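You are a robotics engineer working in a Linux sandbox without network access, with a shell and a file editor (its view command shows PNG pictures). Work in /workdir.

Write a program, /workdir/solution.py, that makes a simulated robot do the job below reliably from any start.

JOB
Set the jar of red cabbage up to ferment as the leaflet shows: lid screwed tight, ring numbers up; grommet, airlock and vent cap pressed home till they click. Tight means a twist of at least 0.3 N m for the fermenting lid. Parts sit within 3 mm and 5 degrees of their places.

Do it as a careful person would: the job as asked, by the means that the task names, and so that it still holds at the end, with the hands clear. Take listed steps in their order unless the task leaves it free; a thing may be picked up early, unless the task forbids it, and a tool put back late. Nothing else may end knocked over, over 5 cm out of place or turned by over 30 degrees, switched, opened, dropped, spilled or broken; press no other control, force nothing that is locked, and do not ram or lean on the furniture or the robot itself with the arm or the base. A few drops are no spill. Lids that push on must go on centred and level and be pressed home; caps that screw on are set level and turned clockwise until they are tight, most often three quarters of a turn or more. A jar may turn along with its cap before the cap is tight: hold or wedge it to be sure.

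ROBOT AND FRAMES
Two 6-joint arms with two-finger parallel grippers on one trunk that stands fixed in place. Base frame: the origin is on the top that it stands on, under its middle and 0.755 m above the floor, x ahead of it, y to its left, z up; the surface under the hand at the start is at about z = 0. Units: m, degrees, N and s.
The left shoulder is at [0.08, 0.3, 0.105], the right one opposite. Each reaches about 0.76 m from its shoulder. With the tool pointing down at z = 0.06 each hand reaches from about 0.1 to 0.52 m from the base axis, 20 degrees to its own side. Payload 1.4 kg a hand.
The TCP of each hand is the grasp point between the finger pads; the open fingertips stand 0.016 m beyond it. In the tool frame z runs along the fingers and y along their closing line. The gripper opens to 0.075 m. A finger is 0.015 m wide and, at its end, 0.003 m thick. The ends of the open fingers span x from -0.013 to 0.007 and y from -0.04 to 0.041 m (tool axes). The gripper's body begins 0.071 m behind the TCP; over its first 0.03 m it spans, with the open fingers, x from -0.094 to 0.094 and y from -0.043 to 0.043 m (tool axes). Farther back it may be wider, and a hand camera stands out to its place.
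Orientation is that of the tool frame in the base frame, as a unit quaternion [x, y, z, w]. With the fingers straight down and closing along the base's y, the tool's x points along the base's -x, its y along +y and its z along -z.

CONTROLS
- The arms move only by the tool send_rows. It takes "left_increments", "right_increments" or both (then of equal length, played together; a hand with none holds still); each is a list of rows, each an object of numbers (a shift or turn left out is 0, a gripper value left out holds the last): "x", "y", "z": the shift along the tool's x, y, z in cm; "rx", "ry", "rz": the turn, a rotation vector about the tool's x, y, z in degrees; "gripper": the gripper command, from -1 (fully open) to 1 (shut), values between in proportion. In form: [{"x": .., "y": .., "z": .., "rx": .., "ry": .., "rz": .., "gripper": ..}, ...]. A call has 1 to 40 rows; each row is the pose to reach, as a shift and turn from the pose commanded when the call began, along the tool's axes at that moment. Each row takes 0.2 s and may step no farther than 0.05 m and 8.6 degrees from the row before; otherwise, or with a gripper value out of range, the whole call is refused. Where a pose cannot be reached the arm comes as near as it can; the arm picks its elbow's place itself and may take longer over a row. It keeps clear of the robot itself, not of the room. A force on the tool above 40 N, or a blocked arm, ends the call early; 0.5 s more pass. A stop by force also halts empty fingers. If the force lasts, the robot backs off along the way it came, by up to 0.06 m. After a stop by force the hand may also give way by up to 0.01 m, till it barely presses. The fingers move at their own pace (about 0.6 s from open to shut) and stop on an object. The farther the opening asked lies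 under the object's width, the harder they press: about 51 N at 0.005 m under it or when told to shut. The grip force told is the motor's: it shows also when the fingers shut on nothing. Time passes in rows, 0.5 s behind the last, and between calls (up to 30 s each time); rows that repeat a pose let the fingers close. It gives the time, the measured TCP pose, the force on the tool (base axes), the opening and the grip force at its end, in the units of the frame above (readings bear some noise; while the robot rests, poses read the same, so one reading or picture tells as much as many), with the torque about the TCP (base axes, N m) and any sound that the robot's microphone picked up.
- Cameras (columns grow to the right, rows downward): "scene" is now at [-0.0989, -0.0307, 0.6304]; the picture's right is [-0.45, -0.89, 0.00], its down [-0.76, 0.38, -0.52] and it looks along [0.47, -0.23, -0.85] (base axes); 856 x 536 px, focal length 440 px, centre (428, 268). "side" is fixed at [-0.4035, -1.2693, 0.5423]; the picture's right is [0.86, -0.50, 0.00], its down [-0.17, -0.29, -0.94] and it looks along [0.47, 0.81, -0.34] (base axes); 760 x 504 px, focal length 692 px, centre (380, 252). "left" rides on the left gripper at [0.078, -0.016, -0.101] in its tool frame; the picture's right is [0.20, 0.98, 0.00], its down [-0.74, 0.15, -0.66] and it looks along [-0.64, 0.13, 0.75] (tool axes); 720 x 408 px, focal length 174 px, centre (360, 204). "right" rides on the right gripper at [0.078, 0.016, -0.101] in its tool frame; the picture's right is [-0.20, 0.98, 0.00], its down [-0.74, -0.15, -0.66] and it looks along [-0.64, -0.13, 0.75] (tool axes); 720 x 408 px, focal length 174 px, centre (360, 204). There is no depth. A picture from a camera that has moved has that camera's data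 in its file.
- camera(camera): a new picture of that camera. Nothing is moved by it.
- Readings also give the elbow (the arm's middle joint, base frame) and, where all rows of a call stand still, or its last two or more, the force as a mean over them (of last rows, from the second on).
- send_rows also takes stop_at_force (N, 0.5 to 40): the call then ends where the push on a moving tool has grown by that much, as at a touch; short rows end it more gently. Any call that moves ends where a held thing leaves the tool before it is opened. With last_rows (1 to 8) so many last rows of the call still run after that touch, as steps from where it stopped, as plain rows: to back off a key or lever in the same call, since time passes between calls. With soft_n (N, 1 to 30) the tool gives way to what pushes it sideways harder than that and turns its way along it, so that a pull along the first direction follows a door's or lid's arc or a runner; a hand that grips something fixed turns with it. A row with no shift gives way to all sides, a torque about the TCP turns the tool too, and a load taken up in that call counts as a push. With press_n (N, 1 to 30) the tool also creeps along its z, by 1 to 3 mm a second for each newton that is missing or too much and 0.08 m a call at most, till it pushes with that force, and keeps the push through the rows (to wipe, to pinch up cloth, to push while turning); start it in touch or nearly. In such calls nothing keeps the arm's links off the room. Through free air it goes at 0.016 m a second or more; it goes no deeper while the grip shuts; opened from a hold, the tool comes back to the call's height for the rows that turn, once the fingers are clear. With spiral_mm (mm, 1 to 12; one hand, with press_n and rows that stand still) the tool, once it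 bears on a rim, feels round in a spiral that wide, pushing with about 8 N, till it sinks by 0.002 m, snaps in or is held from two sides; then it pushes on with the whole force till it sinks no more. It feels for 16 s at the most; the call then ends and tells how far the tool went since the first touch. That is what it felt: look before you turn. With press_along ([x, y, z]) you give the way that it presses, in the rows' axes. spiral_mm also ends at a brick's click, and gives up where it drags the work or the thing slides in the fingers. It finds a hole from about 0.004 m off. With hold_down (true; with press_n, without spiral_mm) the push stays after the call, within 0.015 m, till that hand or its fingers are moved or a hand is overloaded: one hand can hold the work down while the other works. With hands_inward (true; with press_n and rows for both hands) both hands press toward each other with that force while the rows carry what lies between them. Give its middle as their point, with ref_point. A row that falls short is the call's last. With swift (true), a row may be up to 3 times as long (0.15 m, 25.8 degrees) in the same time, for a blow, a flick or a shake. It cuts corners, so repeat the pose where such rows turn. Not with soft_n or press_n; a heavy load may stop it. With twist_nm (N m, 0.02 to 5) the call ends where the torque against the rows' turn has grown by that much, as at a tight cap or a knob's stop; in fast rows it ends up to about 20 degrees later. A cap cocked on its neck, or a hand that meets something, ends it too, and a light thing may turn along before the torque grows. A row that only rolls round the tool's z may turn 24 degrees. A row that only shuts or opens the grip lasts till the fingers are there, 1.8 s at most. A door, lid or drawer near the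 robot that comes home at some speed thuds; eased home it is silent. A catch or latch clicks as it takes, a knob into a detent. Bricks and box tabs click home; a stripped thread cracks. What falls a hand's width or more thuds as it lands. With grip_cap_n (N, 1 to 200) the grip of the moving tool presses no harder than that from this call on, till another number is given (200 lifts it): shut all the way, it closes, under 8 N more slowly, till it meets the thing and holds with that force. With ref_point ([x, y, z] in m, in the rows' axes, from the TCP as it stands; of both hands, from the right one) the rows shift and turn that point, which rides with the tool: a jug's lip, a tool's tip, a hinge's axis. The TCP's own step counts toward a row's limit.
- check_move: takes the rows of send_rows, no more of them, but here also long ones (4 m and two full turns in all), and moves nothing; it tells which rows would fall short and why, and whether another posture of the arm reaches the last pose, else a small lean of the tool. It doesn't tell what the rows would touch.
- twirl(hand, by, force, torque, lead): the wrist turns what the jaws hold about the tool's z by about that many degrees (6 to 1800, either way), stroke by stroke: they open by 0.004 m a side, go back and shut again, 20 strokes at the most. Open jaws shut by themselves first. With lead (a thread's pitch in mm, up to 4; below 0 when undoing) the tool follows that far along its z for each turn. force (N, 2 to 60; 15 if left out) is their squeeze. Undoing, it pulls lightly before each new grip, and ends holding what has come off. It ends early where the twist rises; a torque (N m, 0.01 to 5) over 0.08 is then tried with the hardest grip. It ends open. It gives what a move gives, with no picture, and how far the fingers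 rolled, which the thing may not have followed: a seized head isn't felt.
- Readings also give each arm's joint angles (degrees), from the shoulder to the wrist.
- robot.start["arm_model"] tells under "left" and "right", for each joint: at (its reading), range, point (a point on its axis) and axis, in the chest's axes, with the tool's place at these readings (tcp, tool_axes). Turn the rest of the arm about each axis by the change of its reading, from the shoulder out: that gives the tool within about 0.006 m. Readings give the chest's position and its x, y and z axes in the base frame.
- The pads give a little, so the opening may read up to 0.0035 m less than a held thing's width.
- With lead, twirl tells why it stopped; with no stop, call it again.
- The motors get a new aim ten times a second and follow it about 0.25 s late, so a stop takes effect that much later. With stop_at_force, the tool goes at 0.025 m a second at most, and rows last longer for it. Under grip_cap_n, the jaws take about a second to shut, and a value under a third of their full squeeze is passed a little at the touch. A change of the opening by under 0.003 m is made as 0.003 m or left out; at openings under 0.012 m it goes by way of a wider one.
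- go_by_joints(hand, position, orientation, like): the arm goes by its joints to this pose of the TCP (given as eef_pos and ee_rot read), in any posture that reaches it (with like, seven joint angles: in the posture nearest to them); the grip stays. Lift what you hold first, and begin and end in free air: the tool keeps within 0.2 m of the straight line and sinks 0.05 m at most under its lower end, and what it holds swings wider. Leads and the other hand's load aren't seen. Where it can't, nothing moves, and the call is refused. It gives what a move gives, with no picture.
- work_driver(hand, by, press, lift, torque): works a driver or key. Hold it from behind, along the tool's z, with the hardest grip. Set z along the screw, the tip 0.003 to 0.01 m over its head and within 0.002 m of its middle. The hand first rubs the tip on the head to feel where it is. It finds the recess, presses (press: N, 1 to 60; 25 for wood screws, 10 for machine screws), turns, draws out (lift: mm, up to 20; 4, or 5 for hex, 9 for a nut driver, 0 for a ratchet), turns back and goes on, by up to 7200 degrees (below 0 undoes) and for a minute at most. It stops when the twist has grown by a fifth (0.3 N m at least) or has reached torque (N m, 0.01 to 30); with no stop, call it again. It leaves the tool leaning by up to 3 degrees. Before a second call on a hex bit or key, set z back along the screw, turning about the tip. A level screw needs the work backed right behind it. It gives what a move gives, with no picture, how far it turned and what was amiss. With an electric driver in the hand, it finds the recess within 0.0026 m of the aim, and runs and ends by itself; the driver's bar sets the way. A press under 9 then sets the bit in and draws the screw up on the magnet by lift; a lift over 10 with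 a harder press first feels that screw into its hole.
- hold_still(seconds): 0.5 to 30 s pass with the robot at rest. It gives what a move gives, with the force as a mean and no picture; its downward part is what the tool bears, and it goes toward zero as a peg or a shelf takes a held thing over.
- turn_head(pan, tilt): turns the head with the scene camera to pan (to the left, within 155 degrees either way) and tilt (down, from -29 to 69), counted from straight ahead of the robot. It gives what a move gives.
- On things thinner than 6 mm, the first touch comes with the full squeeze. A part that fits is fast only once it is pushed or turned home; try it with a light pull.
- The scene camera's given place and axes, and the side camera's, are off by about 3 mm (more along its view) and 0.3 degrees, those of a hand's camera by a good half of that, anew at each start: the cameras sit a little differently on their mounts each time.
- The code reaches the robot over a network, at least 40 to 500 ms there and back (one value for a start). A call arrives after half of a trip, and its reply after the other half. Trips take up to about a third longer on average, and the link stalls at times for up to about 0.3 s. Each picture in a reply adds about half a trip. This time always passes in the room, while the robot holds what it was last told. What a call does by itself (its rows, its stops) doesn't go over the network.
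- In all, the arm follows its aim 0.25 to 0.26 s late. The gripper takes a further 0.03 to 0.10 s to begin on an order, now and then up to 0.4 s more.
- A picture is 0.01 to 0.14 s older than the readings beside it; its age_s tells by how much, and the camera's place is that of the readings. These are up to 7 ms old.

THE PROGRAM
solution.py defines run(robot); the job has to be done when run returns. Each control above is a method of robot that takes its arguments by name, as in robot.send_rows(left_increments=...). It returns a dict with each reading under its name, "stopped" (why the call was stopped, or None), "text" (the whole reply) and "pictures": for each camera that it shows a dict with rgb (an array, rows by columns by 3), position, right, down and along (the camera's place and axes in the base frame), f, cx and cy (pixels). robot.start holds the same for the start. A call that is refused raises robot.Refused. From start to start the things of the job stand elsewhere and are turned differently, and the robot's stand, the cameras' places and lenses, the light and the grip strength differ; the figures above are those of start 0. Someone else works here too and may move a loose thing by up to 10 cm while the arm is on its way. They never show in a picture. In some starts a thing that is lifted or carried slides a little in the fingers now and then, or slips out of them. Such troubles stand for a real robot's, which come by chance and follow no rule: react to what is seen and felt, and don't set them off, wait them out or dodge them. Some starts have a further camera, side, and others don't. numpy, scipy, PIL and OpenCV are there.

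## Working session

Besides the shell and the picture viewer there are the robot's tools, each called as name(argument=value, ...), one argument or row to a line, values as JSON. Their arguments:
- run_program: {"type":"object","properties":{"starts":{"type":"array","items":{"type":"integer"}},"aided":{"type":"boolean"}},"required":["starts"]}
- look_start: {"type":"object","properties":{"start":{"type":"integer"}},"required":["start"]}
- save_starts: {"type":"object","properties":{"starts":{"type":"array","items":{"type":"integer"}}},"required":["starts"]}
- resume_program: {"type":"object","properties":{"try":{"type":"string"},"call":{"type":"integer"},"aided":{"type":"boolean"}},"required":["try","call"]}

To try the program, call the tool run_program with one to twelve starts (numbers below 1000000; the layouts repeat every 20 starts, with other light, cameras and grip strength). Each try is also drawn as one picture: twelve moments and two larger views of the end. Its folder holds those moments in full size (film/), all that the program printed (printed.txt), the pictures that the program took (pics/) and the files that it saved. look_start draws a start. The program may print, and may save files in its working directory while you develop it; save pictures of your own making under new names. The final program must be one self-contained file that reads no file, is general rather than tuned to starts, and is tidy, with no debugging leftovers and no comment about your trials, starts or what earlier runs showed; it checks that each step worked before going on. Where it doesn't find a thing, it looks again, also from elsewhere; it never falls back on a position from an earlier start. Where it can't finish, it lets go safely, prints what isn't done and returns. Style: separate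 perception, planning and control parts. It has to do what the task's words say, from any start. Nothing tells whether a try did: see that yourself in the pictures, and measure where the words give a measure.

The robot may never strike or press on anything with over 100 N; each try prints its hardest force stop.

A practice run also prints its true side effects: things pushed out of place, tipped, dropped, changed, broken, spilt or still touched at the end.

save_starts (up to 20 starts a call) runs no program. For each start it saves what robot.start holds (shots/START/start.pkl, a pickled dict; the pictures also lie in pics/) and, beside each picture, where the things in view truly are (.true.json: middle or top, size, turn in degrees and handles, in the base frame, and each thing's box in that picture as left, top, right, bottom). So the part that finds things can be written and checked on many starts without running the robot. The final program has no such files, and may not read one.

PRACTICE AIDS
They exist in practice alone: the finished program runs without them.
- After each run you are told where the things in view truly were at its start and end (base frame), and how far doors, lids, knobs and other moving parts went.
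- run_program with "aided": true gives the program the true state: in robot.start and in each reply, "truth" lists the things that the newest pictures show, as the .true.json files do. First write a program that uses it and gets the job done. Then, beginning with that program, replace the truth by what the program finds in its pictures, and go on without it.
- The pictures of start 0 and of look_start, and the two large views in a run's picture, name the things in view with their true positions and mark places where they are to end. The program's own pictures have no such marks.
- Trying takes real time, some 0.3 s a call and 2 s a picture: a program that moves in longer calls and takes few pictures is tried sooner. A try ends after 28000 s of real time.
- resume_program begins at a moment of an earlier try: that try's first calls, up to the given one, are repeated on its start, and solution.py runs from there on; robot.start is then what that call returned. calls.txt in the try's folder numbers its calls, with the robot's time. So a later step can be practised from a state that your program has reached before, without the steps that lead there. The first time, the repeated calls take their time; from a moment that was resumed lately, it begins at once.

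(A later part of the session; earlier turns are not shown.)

View /workdir/runs/050_start443/ov7.jpg

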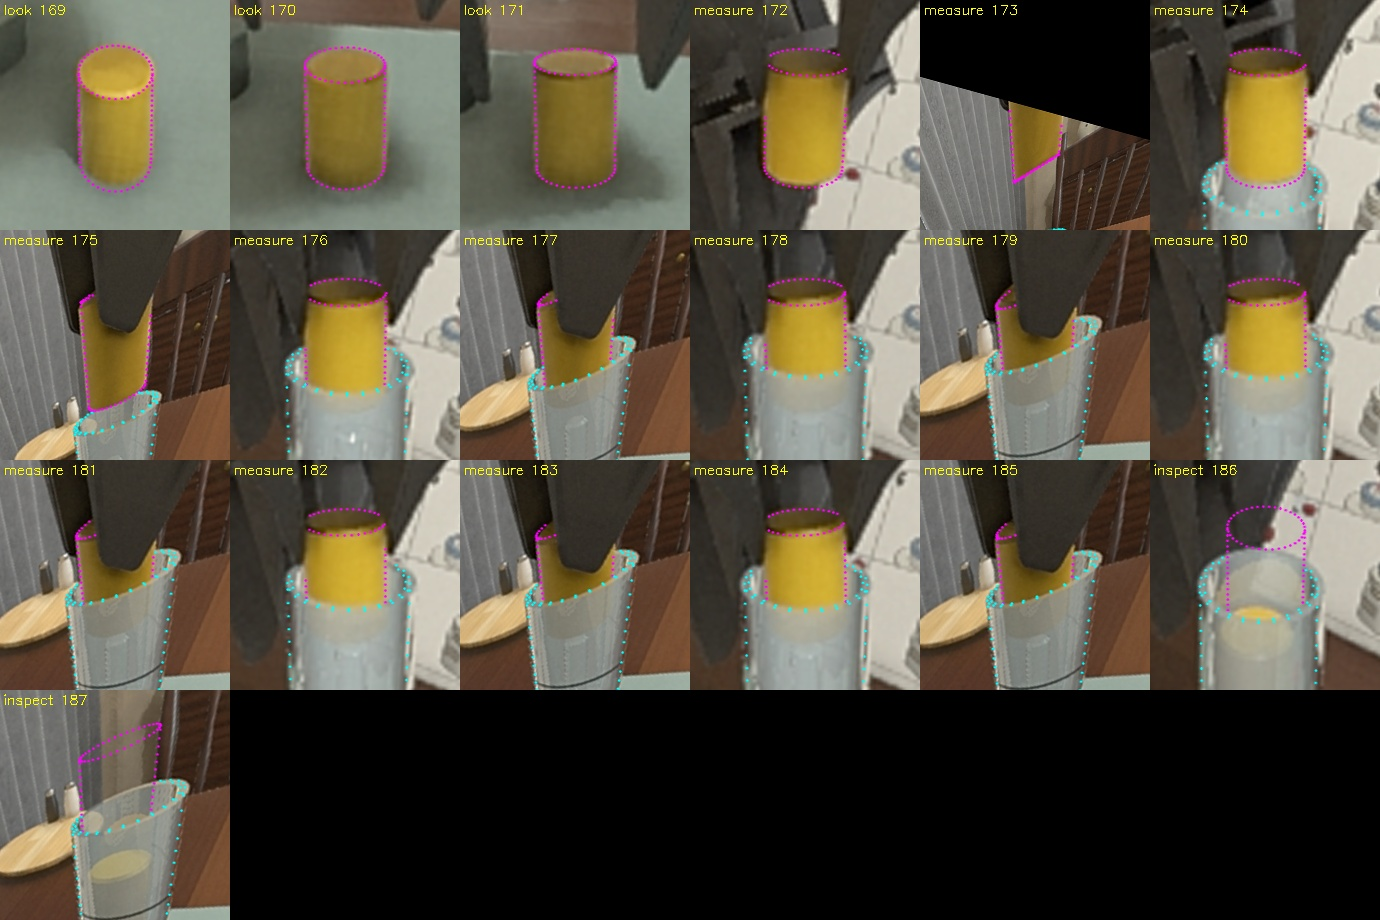

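```bash
cd /workdir; ls; ls runs | tail -30; wc -l src/*.py
```

```text
__pycache__
dev
kin0.py
kin1.py
pics
runs
shots
solution.py
src
start0
v
046_start400
046_start401
046_start402
046_start404
046_start408
046_start409
046_start415
046_start424
047_start404
048_start404
049_start324
049_start400
049_start404
049_start408
049_start415
049_start424
049_start444
049_start464
050_start351
050_start441
050_start443
050_start445
050_start447
050_start450
050_start453
050_start454
050_start456
050_start457
050_start459
050_start484
   171 src/p0_geometry.py
   157 src/p1_things.py
   118 src/p1_z_parts.py
   241 src/p2_robot.py
   266 src/p3_views.py
   467 src/p4_parts.py
   536 src/p5_plan.py
   202 src/p6_control.py
   920 src/p7_job.py
  3078 total
```

```bash
cd /workdir; cat src/p7_job.py
```

```text
# ======================================================================================
# The job
# ======================================================================================

FIRST_POSTURE = (0, 0.3, 0.2, 20)
SURVEY = ((25, 0.4, 0.26, 35, 30, -20), (55, 0.22, 0.2, 15, -20), (0, 0.25, 0.2, 16))
SECOND_SURVEY = ((-25, 0.36, 0.24, 32), (5, 0.42, 0.22, 32), (38, 0.42, 0.27, 40, -25, 20), (80, 0.17, 0.22, 18),
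                 (25, 0.2, 0.22, 18, 30), (-60, 0.2, 0.22, 18))
HEAD_TURNS = ((0, 60), (-25, 58), (25, 58), (0, 45))
CERTAIN, SURE, LIKELY, PLAUSIBLE, FAINT = 0.65, 0.55, 0.48, 0.4, 0.25
FIRM, LOOSE = spread_of(0.3 * MM, 0.25 * DEG), spread_of(2 * MM, 3 * DEG)
IN_HAND = spread_of(np.array([2, 0.8, 2]) * MM, np.array([1.5, 3, 1.5]) * DEG)
UNTOUCHED = spread_of(0.7 * MM, 0.5 * DEG)
SLIDES = np.array([0, 7, 14, 21]) * MM
TIGHT, FREE_TWIST = 0.5, 0.15
THREAD = 6 * MM  # How far the lid sinks while it is screwed on.
ATTEMPTS, MOST_GRASPS, MOST_PRESSINGS = 8, 12, 4


class Missing(Trouble):
    """A part is not found from anywhere."""


SNAGS = (Trouble, ArithmeticError, LookupError, ValueError, cv2.error)  # A fit or a plan can also break down.


class Room:
    """What is known of where the things are, and safe ways for the arms among them."""

    def __init__(self, rig):
        self.rig, self.rng = rig, np.random.default_rng(0)
        trunk = [HEAD_POST] + [PEDESTAL.moved(pose(hand.arm.foot)) for hand in rig.hands.values()]
        trunk = [block.moved(rig.sight.base) for block in trunk]
        self.fixed = [BOARD, HOLDER, CABBAGE, JAR_WALL, *SOCKETS, *BACKDROP, *trunk]
        self.taken_up = [LEAFLET_STAND.grown(4 * MM), *trunk]
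        self.loose, self.handled, self.views, self.clicks_due = {}, set(), [], 0
        self.lookalikes = {part: [] for part in PARTS}
        self.placed = {JAR: Sighting(JAR, home(JAR), FIRM)}

    def solids(self, *but):
        return [sighting.solid for part, sighting in (*self.loose.items(), *self.placed.items())
                if part not in (JAR, *but)]

    def obstacles(self, hand, *but):
        other = self.rig.other(hand)
        held = [other.carried] if other.part and other.part not in but else []
        return self.fixed + self.solids(*but) + held + clearing(other.model, other.q, other.opening)

    def screens(self, part):
        """What may hide a loose part from the cameras."""
        return self.solids(part) + SOCKETS + SCREENS

    def planner(self, step, failed=()):
        base_pose = self.placed[step.base].T if step.base in self.placed else home(step.base)
        return Planner(self.rig.sight.models, step, base_pose, self.fixed + self.solids(step.part), failed)

    def landmarks(self):
        """The placed parts that show from outside and stay where they are."""
        shown = (LID, RING, GROMMET, AIRLOCK) if LID in self.placed else (JAR,)
        return [self.placed[part] for part in shown if part in self.placed]

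    def look(self, camera, picture=None):
        held = [hand.carried for hand in self.rig.hands.values() if hand.part]
        return self.rig.look(camera, self.solids() + held, picture)

    def try_move(self, hand, q):
        """Takes an arm to a posture, round whatever is in the way. Tells whether there was a way."""
        if hand.lost:
            hand.jump(hand.q)
        nodes = route(hand.body, hand.q, q, self.obstacles(hand), self.rng)
        if nodes is not None:
            hand.travel(nodes, (24 if hand.part else 32) * MM)
        return nodes is not None

    def move(self, hand, q):
        if not self.try_move(hand, q):
            raise Trouble(f"the {hand.side} arm finds no free way")

    def park(self, hand):
        q = standing(hand.model, hand.side, *PARKED)
        if np.abs(hand.q - q).max() > 5 * DEG:
            self.move(hand, q)

    def withdraw(self, hand):
        """Draws a hand away from whatever it is close to."""
        body, obstacles = hand.body, self.obstacles(hand)
        for needed, distance in ((15 * MM, 40 * MM), (15 * MM, 25 * MM), (10 * MM, 25 * MM)):
            close = body.gaps(hand.q, obstacles)[0, :len(obstacles)].min() < needed
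            tool = way_out(body, hand.tool, distance, obstacles) if close else None
            if tool is not None:
                hand.glide(tool)

    def take(self, hand, part, hold, width):
        """Shuts the fingers on a part."""
        hand.grip(0, STEP_OF[part].squeeze)
        say("  closed %.1f force %.1f" % (hand.opening / MM, hand.reading("grasp_force")))  # DEV
        if not max(width - (10 if part is GROMMET else 5) * MM, width / 3) < hand.opening < width + 3 * MM:
            hand.grip(width + 12 * MM)
            raise Trouble(f"the fingers did not close on the {part.name}")
        hand.part, hand.hold, hand.width, hand.taken_at = part, hold, width, hand.tool
        del self.loose[part]
        self.handled.add(part)

    def release(self, hand, spare=10 * MM, frame=np.eye(4)):
        """Lets go of a part and notes where that leaves it; the frame takes the world to how the hand sees it."""
        if hand.load.any():
            hand.ease()
        self.loose[hand.part] = Sighting(hand.part, inverse(frame) @ hand.tool @ hand.hold, LOOSE)
        hand.part = None
        hand.grip(hand.width + spare)

    def set_down(self, hand):
        """Puts a held part on a free spot of the board or, if there is none for it, back where it was."""
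        part = hand.part
        way = self.planner(STEP_OF[part]).setting_down(Grasp(hand.side, hand.hold, hand.width))
        tool, spare = (way.tool, way.opening - way.width) if way else (hand.taken_at, 10 * MM)
        say("  setting down at", (tool @ hand.hold)[:3, 3] / MM, (tool @ hand.hold)[:3, 2], "cost", way and way.cost)  # DEV
        self.park(self.rig.other(hand))
        self.move(hand, hand.joints_for(backed(tool, HOVER)))
        hand.glide(backed(tool, 15 * MM), 15 * MM)
        self.look(hand.side)
        hand.glide(backed(tool, -2 * MM), 4 * MM)
        self.release(hand, spare)
        self.loose[part] = Sighting(part, tool @ hand.hold, LOOSE)
        hand.glide(backed(tool, HOVER), 15 * MM)
        self.views = []

    def watch(self, hand, points, line, elevation, hiding=(), keep_clear=()):
        """Brings a hand's camera to where it sees some points well. Tells whether there was such a place."""
        postures = vantages(hand.model, self.rig.sight.lenses[hand.side], points, line, elevation,
                            [HOLDER, CABBAGE, *hiding], [*self.obstacles(hand), *keep_clear], self.rng)
        return any(self.try_move(hand, q) for q in postures[:5])

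    def tour(self, postures):
        """Looks over the table from both hands and from the head."""
        for hand in self.rig.hands.values():
            self.park(self.rig.other(hand))
            for posture in postures:
                q = standing(hand.model, hand.side, *posture)
                free = hand.arm.margin(q) > 2 * DEG and hand.body.gaps(q, self.obstacles(hand)).min() > TRAVEL_GAP
                if free and self.try_move(hand, q):
                    self.views.append(self.look(hand.side))
            self.park(hand)
            self.views.append(self.look(hand.side))
        self.views.append(self.look("scene"))

    def survey(self, start_pictures):
        self.views = [self.look(camera, start_pictures[camera]) for camera in ("scene", *SIDES)]
        for hand in self.rig.hands.values():
            hand.jump(standing(hand.model, hand.side, *FIRST_POSTURE))
        self.tour(SURVEY)
        for part in PARTS:
            self.spot(part, self.views)

    def spot(self, part, views):
        """Searches the views for a part and notes where it is. Tells how sure that is."""
        self.loose.pop(part, None)
        sighting = search(part, views, self.screens(part), self.taken_up + self.lookalikes[part], part in self.handled)
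        say("spot", part.name, sighting and tell(sighting))  # DEV
        if sighting is None or sighting.quality < PLAUSIBLE or sighting.match < 0.3:
            return 0.0
        self.loose[part] = sighting
        return sighting.quality

    def close_views(self, points, line, elevation, hiding=(), keep_clear=()):
        """Views of some points from each hand that gets close to them, and from the head."""
        views = []
        for hand in self.rig.hands.values():
            self.park(self.rig.other(hand))
            if self.watch(hand, points, line, elevation, hiding, keep_clear):
                views.append(self.look(hand.side))
        return views + [self.look("scene")]

    def look_closer(self, part):
        """Finds a part anew, with the help of close views of where it is taken to be. A float that
        lies on its side is looked at from an end."""
        known, others = self.loose[part], self.screens(part)
        line = unit(known.axis * (1, 1, 0)) if part is FLOAT and abs(known.axis[Z]) < 0.5 else None
        earlier = sharpest(self.views, known.place, 2, others) if self.views else []
        views = self.close_views(known.solid.corners, line, (45 if line is None else 35) * DEG, self.solids(part))
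        self.views += views
        fits = (examine(part, views + earlier, known.place, others, part in self.handled),
                righted(fit_resting(known, views + earlier, others), known))
        sighting = self.loose[part] = max(fits, key=lambda fit: fit.quality)
        say("closer", len(views), tell(sighting), sighting.ends_told)  # DEV
        if known.aloft and sighting.quality < PLAUSIBLE:
            del self.loose[part]
        elif not known.aloft and sighting.quality < LIKELY and self.spot(part, views) < LIKELY:
            self.loose.pop(part, None)
            self.lookalikes[part].append(Block.drum(*known.place[:2] / MM, 25, (0, 50)))

    def roam(self, part):
        """Looks for a part on the table, from ever more places. Tells how sure it is of what it found."""
        self.views = []
        for postures in (SURVEY, SECOND_SURVEY):
            self.tour(postures)
            quality = self.spot(part, self.views)
            if quality > SURE:
                break
        return quality

    def find(self, part):
        """Where a loose part is; looks for it again if that isn't known."""
        if part not in self.loose:
            (self.recover if part in self.handled else self.roam)(part)
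        if part not in self.loose:
            self.lookalikes[part] = []
            raise Missing(f"the {part.name} is nowhere to be seen")
        return self.loose[part]

    def recover(self, part):
        """Looks for a part that has got out of hand, first in and on the jar. A doubtful sighting there
        counts only if there is no better one on the table."""
        above = Block.drum(0, 0, 50, (100, home(part)[Z, 3] / MM + 50))
        views = self.close_views(apply(home(part), part.shape.corners), None, 32 * DEG, keep_clear=[above])
        sunk = sunk_float(views) if part is FLOAT else None
        sighting = search_jar(part, views, self.screens(part)) if sunk is None else Sighting(FLOAT, sunk, FIRM)
        note("on jar", [sighting]) if sighting else say("  not on the jar")  # DEV
        quality = 1.0 if sunk is not None else sighting.quality if sighting else 0.0
        if quality > CERTAIN or quality > self.roam(part):
            self.loose[part], self.views = sighting, views

    def engaged(self, step, T):
        return step.engaged(self.placed[step.base].T, T)

    def empty_hands(self):
        """Makes both hands let go safely, whatever they were about, and parks them."""
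        for hand in sorted(self.rig.hands.values(), key=lambda hand: hand.part is None):
            if hand.load.any():
                hand.ease()
            if hand.part:
                hand.grip(0, STEP_OF[hand.part].squeeze)
                if hand.opening < min(2.5 * MM, hand.width / 3):
                    say("  LOST", hand.part.name)  # DEV
                    hand.part = None
                elif self.engaged(STEP_OF[hand.part], hand.carried.T):
                    self.release(hand)
            self.withdraw(hand)
            if hand.part:
                self.set_down(hand)
            self.park(hand)


class Pick:
    """Takes hold of a loose part, so that it can be put in its place."""

    def __init__(self, room, step, failed):
        self.room, self.step, self.part, self.failed = room, step, step.part, failed
        self.views = []

    def plan(self):
        """Gives a grasp and where the part goes with it. Before any detour, and where the sighting
        or the part's top is in doubt, it is looked at from close by."""
        room, part = self.room, self.part
        if len(self.failed) >= MOST_GRASPS:
            raise Trouble(f"no way of taking the {part.name} has worked")
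        known = room.find(part)
        doubtful = 0 < known.quality < SURE or (part in FACES and not known.ends_told and known.axis[Z] < 0.5)
        grasp = None if doubtful else room.planner(self.step, self.failed).transfer(known.T)
        if grasp is None and len(self.views) < 2:
            room.look_closer(part)
            self.views = sharpest(room.views, room.find(part).place, 2, room.screens(part))
        plan = (grasp, "home") if grasp else room.planner(self.step, self.failed).plan(room.find(part).T)
        if plan is None and self.failed:
            self.failed.clear()
            plan = room.planner(self.step).plan(room.find(part).T)
        if plan is None:
            del room.loose[part]
            raise Trouble(f"no hand can take the {part.name}")
        say("grasp", {"home": "direct", "down": "SHIFT", "over": "OVER"}[plan[1]], plan[0].side, "lean %.0f width %.0f cost %.1f" % (np.arctan2(-plan[0].hold[0, 2], -plan[0].hold[2, 2]) / DEG, plan[0].width / MM, plan[0].cost))  # DEV
        return plan

    def check(self, hand):
        """Looks at the part again. Gives its sighting, or None if it does not lie as it was thought to."""
        room = self.room
        known, others = room.loose[self.part], room.screens(self.part)
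        view = room.look(hand.side)
        earlier = (self.views or room.views) and sharpest(self.views or room.views, known.place, 2, others)
        sighting = look_over(known, view, earlier, others)
        note("look", [sighting]) if sighting else say("  gone", view.n, truly(self.part))  # DEV
        found = sighting is not None and sighting.quality > PLAUSIBLE
        if found:
            room.loose[self.part] = sighting
            if norm(sighting.place - known.place) < 12 * MM and angle_between(sighting.axis, known.axis) < 20 * DEG:
                self.views.append(view)
                return sighting
        self.views, room.views = [], [view, room.look("scene")]
        if not found and known.aloft:
            del room.loose[self.part]
        elif not found:
            room.spot(self.part, room.views)
        return None

    def aim(self, hand, hold, sighting, tool):
        """The tool's pose for the part as it is now seen: tilted with it, unless that crowds the hand."""
< truncated lines 298-600 >
...se(self.tool_at(step.entry + 3 * MM), 1 * MM)
        self.measure()
        self.poise(self.tool_at(step.entry + 3 * MM), min(0.35 * step.play, 0.7 * MM))
        force = 0 if step.finish == "drop" else 2
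        self.stroke([self.tool_at(step.entry - depth * MM) for depth in (2, 8 - force)], np.outer((0, -force), self.axis))

    def try_slanted(self, low):
        """Dips one side of the part past the rim, draws it against the wall there and rights it."""
        step, dip = self.step, abs(self.step.bore) * np.sin(self.slant)
        aside = np.sign(step.bore) * (step.play + 1.5 * MM)

        def tool(height, slant, shift):
            return slanted(self.tool_at(step.entry + height), self.foot, self.axis, low, slant, shift)

        self.hand.glide(tool(dip + 3 * MM, self.slant, aside), 6 * MM)
        self.measure()
        self.poise(tool(dip + 2 * MM, self.slant, aside), 0.7 * MM)
        down, across = -self.axis, -np.sign(step.bore) * low
        self.stroke([tool(-1.5 * MM, self.slant, aside), tool(-2.5 * MM, self.slant, -aside),
                     tool(-4 * MM, 0.3 * self.slant, -0.5 * aside), tool(-6 * MM, 0, 0)],
                    [1.0 * down, 1.5 * down + 2 * across, 3 * down + 1.5 * across, 3 * down])

    def enter(self):
        """Lowers the part till it overlaps its base; where it catches on the rim, lifts it and aims anew.
        A close fit is entered at a slant, but on the jar only if need be, since that jolts what lies in it."""
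        hand, step = self.hand, self.step
        sides, straight_tries = self.sides()[:4], 3 if step.base is JAR else 2 * (step.play > 1.5 * MM)
        for low in [None] * straight_tries + sides + [None] + sides:
            if low is None:
                self.try_straight()
            else:
                self.try_slanted(low)
            say("  lowered", low, self.offset / MM, hand.reading("wrist_force"))  # DEV
            self.measure()
            if self.engaged:
                return
            if self.offset[Z] < step.seat - 6 * MM:
                break
            hand.ease()
            hand.glide(backed(hand.tool, max(step.entry - self.offset[Z], 0) + 6 * MM))
        raise Trouble(f"the {self.part.name} does not go in")

    def centre(self):
        """Lowers a part that nothing guides, again till it is in the middle. The weight takes the plate along."""
        hand, lowest = self.hand, deepest(self.step, self.hand.hold)
        if self.part is WEIGHT:
            self.room.placed[PLATE] = Sighting(PLATE, home(PLATE), LOOSE)
        for tolerance in np.array([2.5] if self.part is PLATE else [1.2, 1.4, 1.6, 1.8]) * MM:
            hand.glide(self.tool_at(lowest + 3 * MM), 5 * MM)
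            self.measure(self.part is PLATE)
            self.poise(self.tool_at(lowest + 2 * MM), 0.5 * MM)
            self.stroke([self.tool_at(lowest - 1.5 * MM)], [-self.axis])
            self.measure(self.part is PLATE)
            if norm(self.offset[:2]) < tolerance:
                break

    def aim_drop(self):
        """Holds a part that is to drop into its place as deep as the fingers can, and in the very middle."""
        lowest = deepest(self.step, self.hand.hold)
        for tolerance in np.array([0.6, 0.7, 0.8, 0.9, 1.1, 1.3]) * MM:
            self.poise(self.tool_at(lowest), 0.4 * MM)
            self.measure()
            middle = (inverse(self.base_pose) @ self.hand.tool @ self.hand.hold)[:2, 3]
            if norm(middle) < tolerance and norm(self.offset[:2]) < tolerance + 0.5 * MM:
                break

    def seat(self):
        """Takes a guided part down till it bears."""
        height = self.offset[Z]
        self.hand.glide(self.tool_at(np.clip(self.step.seat - 2 * MM, height - 15 * MM, height)), 5 * MM)
        self.push(3)
        self.push(5)
        self.measure()

    def bring(self):
        """Gets the part into its base, or over it, unless it is there already."""
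        if self.engaged:
            self.post_watcher()
            self.measure()
        else:
            self.carry()
            self.enter()

    def leave(self, spare):
        self.room.release(self.hand, spare, self.frame)
        self.room.withdraw(self.hand)

    def run(self):
        self.bring()
        {"loose": self.centre, "drop": self.aim_drop}.get(self.step.finish, self.seat)()
        if self.part is AIRLOCK:
            self.click()
        self.leave((10 if self.step.finish == "loose" else 20) * MM)


class Screwing(Fitting):
    """Brings the held lid onto the jar and screws it tight. It keeps its task's count of how far it has turned."""

    def __init__(self, room, task, hand):
        super().__init__(room, task.step, hand)
        self.task, self.first_hold = task, hand.hold

    def try_straight(self):
        """Aims from a height at which the jar's rim still shows, and stops short of the thread."""
        entry = self.step.entry
        self.hand.glide(self.tool_at(entry + 12 * MM), 6 * MM)
        self.measure()
        self.hand.glide(self.tool_at(entry + 4 * MM), 6 * MM)
        self.poise(self.tool_at(entry + 3 * MM), 0.4 * MM)
        self.stroke([self.tool_at(entry - depth * MM) for depth in (2, 4.5)], np.zeros((2, 3)))

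    def take_again(self, tools):
        """Takes the open fingers through some poses and shuts them on the lid, gently at first."""
        hand, room = self.hand, self.room
        hand.follow(hand.joints_for(tools))
        hand.reach(tools[-1], (1, 1, 1), 1.2 * MM)
        hand.grip(0, 5)
        room.take(hand, LID, inverse(hand.tool) @ self.frame @ room.loose[LID].T, hand.width)
        self.measure()

    def seat(self):
        """Lets the lid settle on the thread by itself. Held, it would jerk the jar into line as the thread
        catches, and that shifts the plate and the weight."""
        hand, height = self.hand, min(self.offset[Z], self.step.seat + THREAD)
        self.room.release(hand, frame=self.frame)
        say("  let go", truly(LID))  # DEV
        self.room.loose[LID] = Sighting(LID, self.step.goal(home(JAR), height), LOOSE)
        hand.hold = self.first_hold
        self.take_again(straight(hand.tool, self.tool_at(height), 5 * MM))

    def strokes(self, sense):
        """Turns the lid on and on (clockwise for a sense of -1), gripping anew where the wrist can go no
        farther. The hand gives way to where the jar holds the lid. After each move it yields how far that went
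        and the twist against it, less that of free running."""
        hand, room, twists = self.hand, self.room, [FREE_TWIST]

        def swung(tool, angles):
            return self.base_pose @ turn(Z, angles) @ inverse(self.base_pose) @ tool

        def free(direction):
            angles = direction * np.arange(0, 44) * 5 * DEG
            tools = np.stack([swung(self.tool_at(h), angles[1:]) for h in (self.step.seat, self.offset[Z])], 1)
            body, obstacles = Body(hand.model, hand.width + 10 * MM), room.obstacles(hand, LID)
            able = np.isfinite(body.cost(tools, obstacles, least_margin=3.5 * DEG))
            able[:2] |= able[2] & np.isfinite(body.cost(tools[:2], obstacles, -2 * MM, DEG))
            return angles[:np.logical_and.accumulate(able).sum() + 1]

        for _ in range(10):
            start, frame = hand.tool, self.frame
            self.like = start
            before, gone, span, twist = hand.q, 0.0, abs(free(sense)[-1]), 0.0
            while gone < span - DEG:
                step = min(span - gone, (19.5 if twist < 0.08 else 5 if twist < 0.22 else 2) * DEG)
                path = []
                for angle in gone + np.linspace(0, step, int(step / (7 * DEG)) + 2)[1:]:
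                    self.like = swung(start, sense * angle)
                    path.append(hand.joints_for(self.tool_at(self.offset[Z] - 0.3 * MM)))
                hand.follow(np.array(path), hand.model.torques(np.array(path), self.foot, -4 * UP), before, 0)
                before, gone = path[-1], gone + step
                self.frame = pose(0.5 * self.base_pose[:3, :2] @ self.offset[:2]) @ self.frame
                twists.append(-sense * hand.twist(self.base_pose[:3, 3]))
                twist = twists[-1] - np.clip(np.percentile(twists, 35), 0.05, 0.25)
                say("  turned %.0f lag %.1f twist %.2f net %.2f" % (gone / DEG, difference(hand.tool, self.like)[5] / DEG, twists[-1], twist), self.offset / MM, hand.reading("wrist_force"))  # DEV
                yield step, twist
            room.release(hand, frame=self.frame)
            self.like = hand.tool
            tools = swung(self.tool_at(self.offset[Z]), free(-sense))
            tools = pose(np.linspace(0, (frame - self.frame)[:3, 3], len(tools))) @ tools
            self.frame = frame
            self.take_again(tools)

    def screw(self):
        """Turns the lid till it is tight. If it binds early, it is cocked: then it is turned back and started anew."""
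        self.room.park(self.room.rig.other(self.hand))
        task, self.watcher = self.task, "scene"
        for _ in range(3):
            before = 0.0
            for step, twist in self.strokes(-1):
                task.turned += step
                if twist > TIGHT and before > TIGHT / 3:
                    break
                before = twist
            else:
                break
            if task.turned > 240 * DEG:
                task.tight = True
                return
            for step, _ in self.strokes(1):
                task.turned -= step
                if task.turned < -60 * DEG:
                    break
            task.turned = 0.0
        raise Trouble("the lid does not get tight")

    def run(self):
        self.bring()
        self.seat()
        self.screw()
        self.leave(10 * MM)
        self.post_watcher()


class Task:
    """One step of the leaflet. It is taken up from wherever its part is, till it is seen to be done."""

    def __init__(self, room, step):
        self.room, self.step, self.part = room, step, step.part
        self.turned, self.tight = 0.0, False
        self.grasps, self.pressings = [], []
        if step.finish == "click":
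            room.clicks_due = max(room.clicks_due, room.rig.clicks) + 1

    @property
    def fast(self):
        """Whether the part has been made fast, as far as it has to be."""
        clicked = self.room.rig.clicks >= self.room.clicks_due
        return {"click": clicked, "screw": self.tight}.get(self.step.finish, True)

    def check_place(self, sighting, attempt):
        """Raises Trouble unless the part is seen in its place. One that has clicked or is tight can be nowhere else."""
        miss = sighting.place - home(self.part)[:3, 3]
        slack = 3 * MM if self.part in (WEIGHT, RING) else 4.5 * MM
        aside = min(slack, (1.3 + 0.3 * attempt) * MM) if self.part is WEIGHT else slack
        tilt = angle_between(sighting.axis, UP)
        say("  ended", miss / MM, "tilt %.1f" % (tilt / DEG), "fast", self.fast)  # DEV
        if norm(miss[:2]) > aside or abs(miss[Z]) > slack or tilt > max(4.5 * DEG, 0.6 * slack / self.part.shape.radius):
            raise Trouble(f"the {self.part.name} is not in its place")

    def put_in(self):
        """Does what is left to do to the part, and gives a sighting of it after that."""
        room, step = self.room, self.step
        known, work = room.find(self.part), None
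        engaged = room.engaged(step, known.T)
        if engaged and step.finish == "drop" and known.place[Z] < home(self.part)[Z, 3] + 4 * MM:
            return known
        if not (engaged and step.finish in ("click", "set")):
            hand = Pick(room, step, self.grasps).run()
            work = Screwing(room, self, hand) if step.finish == "screw" else Fitting(room, step, hand)
            work.run()
        if work is None or not self.fast:
            work = Pressing(room, step, self.pressings)
            work.run()
        return work.locate()

    def attempt(self, number):
        room, step = self.room, self.step
        if number:
            room.empty_hands()
            if step.finish == "drop" and self.part in room.loose and room.loose[self.part].aloft:
                del room.loose[self.part]
        self.check_place(self.put_in(), number)
        if step is LEAFLET[-1]:
            room.empty_hands()
        if not self.fast and len(self.pressings) < MOST_PRESSINGS:
            raise Trouble(f"the {self.part.name} did not click")
        if not self.fast:
            print(f"The {self.part.name} is in its place and was pressed hard, but no click was heard.")
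            room.clicks_due = room.rig.clicks
        seen = room.loose.pop(self.part)
        room.placed[self.part] = bedded(PLATE, seen.T) if self.part is PLATE else Sighting(self.part, home(self.part), FIRM)

    def run(self):
        missed = 0
        for number in range(ATTEMPTS):
            try:
                return self.attempt(number)
            except SNAGS as trouble:
                say("TROUBLE", trouble, truly(self.part), "" if isinstance(trouble, Trouble) else __import__("traceback").format_exc())  # DEV
                missed += isinstance(trouble, Missing)
                if number == ATTEMPTS - 1 or missed == 2:
                    raise


def prepare(robot):
    """Finds the board, if need be with the head turned, and then the parts."""
    rig = Rig(robot)
    pictures = dict(robot.start["pictures"])
    for pan, tilt in HEAD_TURNS:
        if rig.sight.anchor(pictures["scene"]):
            room = Room(rig)
            begin(room)  # DEV
            room.survey(pictures)
            return room
        rig.call("turn_head", pan=pan, tilt=tilt)
        pictures["scene"] = rig.picture("scene")
    raise Trouble("the board is nowhere to be seen")


def secure(room, part):
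    """Moves a part that could roll off the board before anything else is touched, and looks where it
    has got to. The job goes on whether or not that works."""
    failed = []
    for _ in range(3):
        if part in room.loose and at_brink(room.loose[part].T):
            try:
                Pick(room, STEP_OF[part], failed).move_aside()
            except SNAGS:
                say("TROUBLE", __import__("traceback").format_exc())  # DEV
                room.empty_hands()
            room.roam(part)


def run(robot):
    room, to_do = None, list(LEAFLET)
    try:
        room = prepare(robot)
        for part in ROLLERS:
            secure(room, part)
        to_do = [step for step in to_do if step.part not in room.placed]  # DEV
        while to_do:
            mark(to_do[0])  # DEV
            Task(room, to_do[0]).run()
            to_do.pop(0)
    except SNAGS as trouble:
        print(f"Not done: {', '.join(step.part.name for step in to_do)} ({trouble})")
    try:
        if room:
            room.empty_hands()
    except SNAGS as trouble:
        print(f"The hands are not clear: {trouble}")
    finish()  # DEV
```

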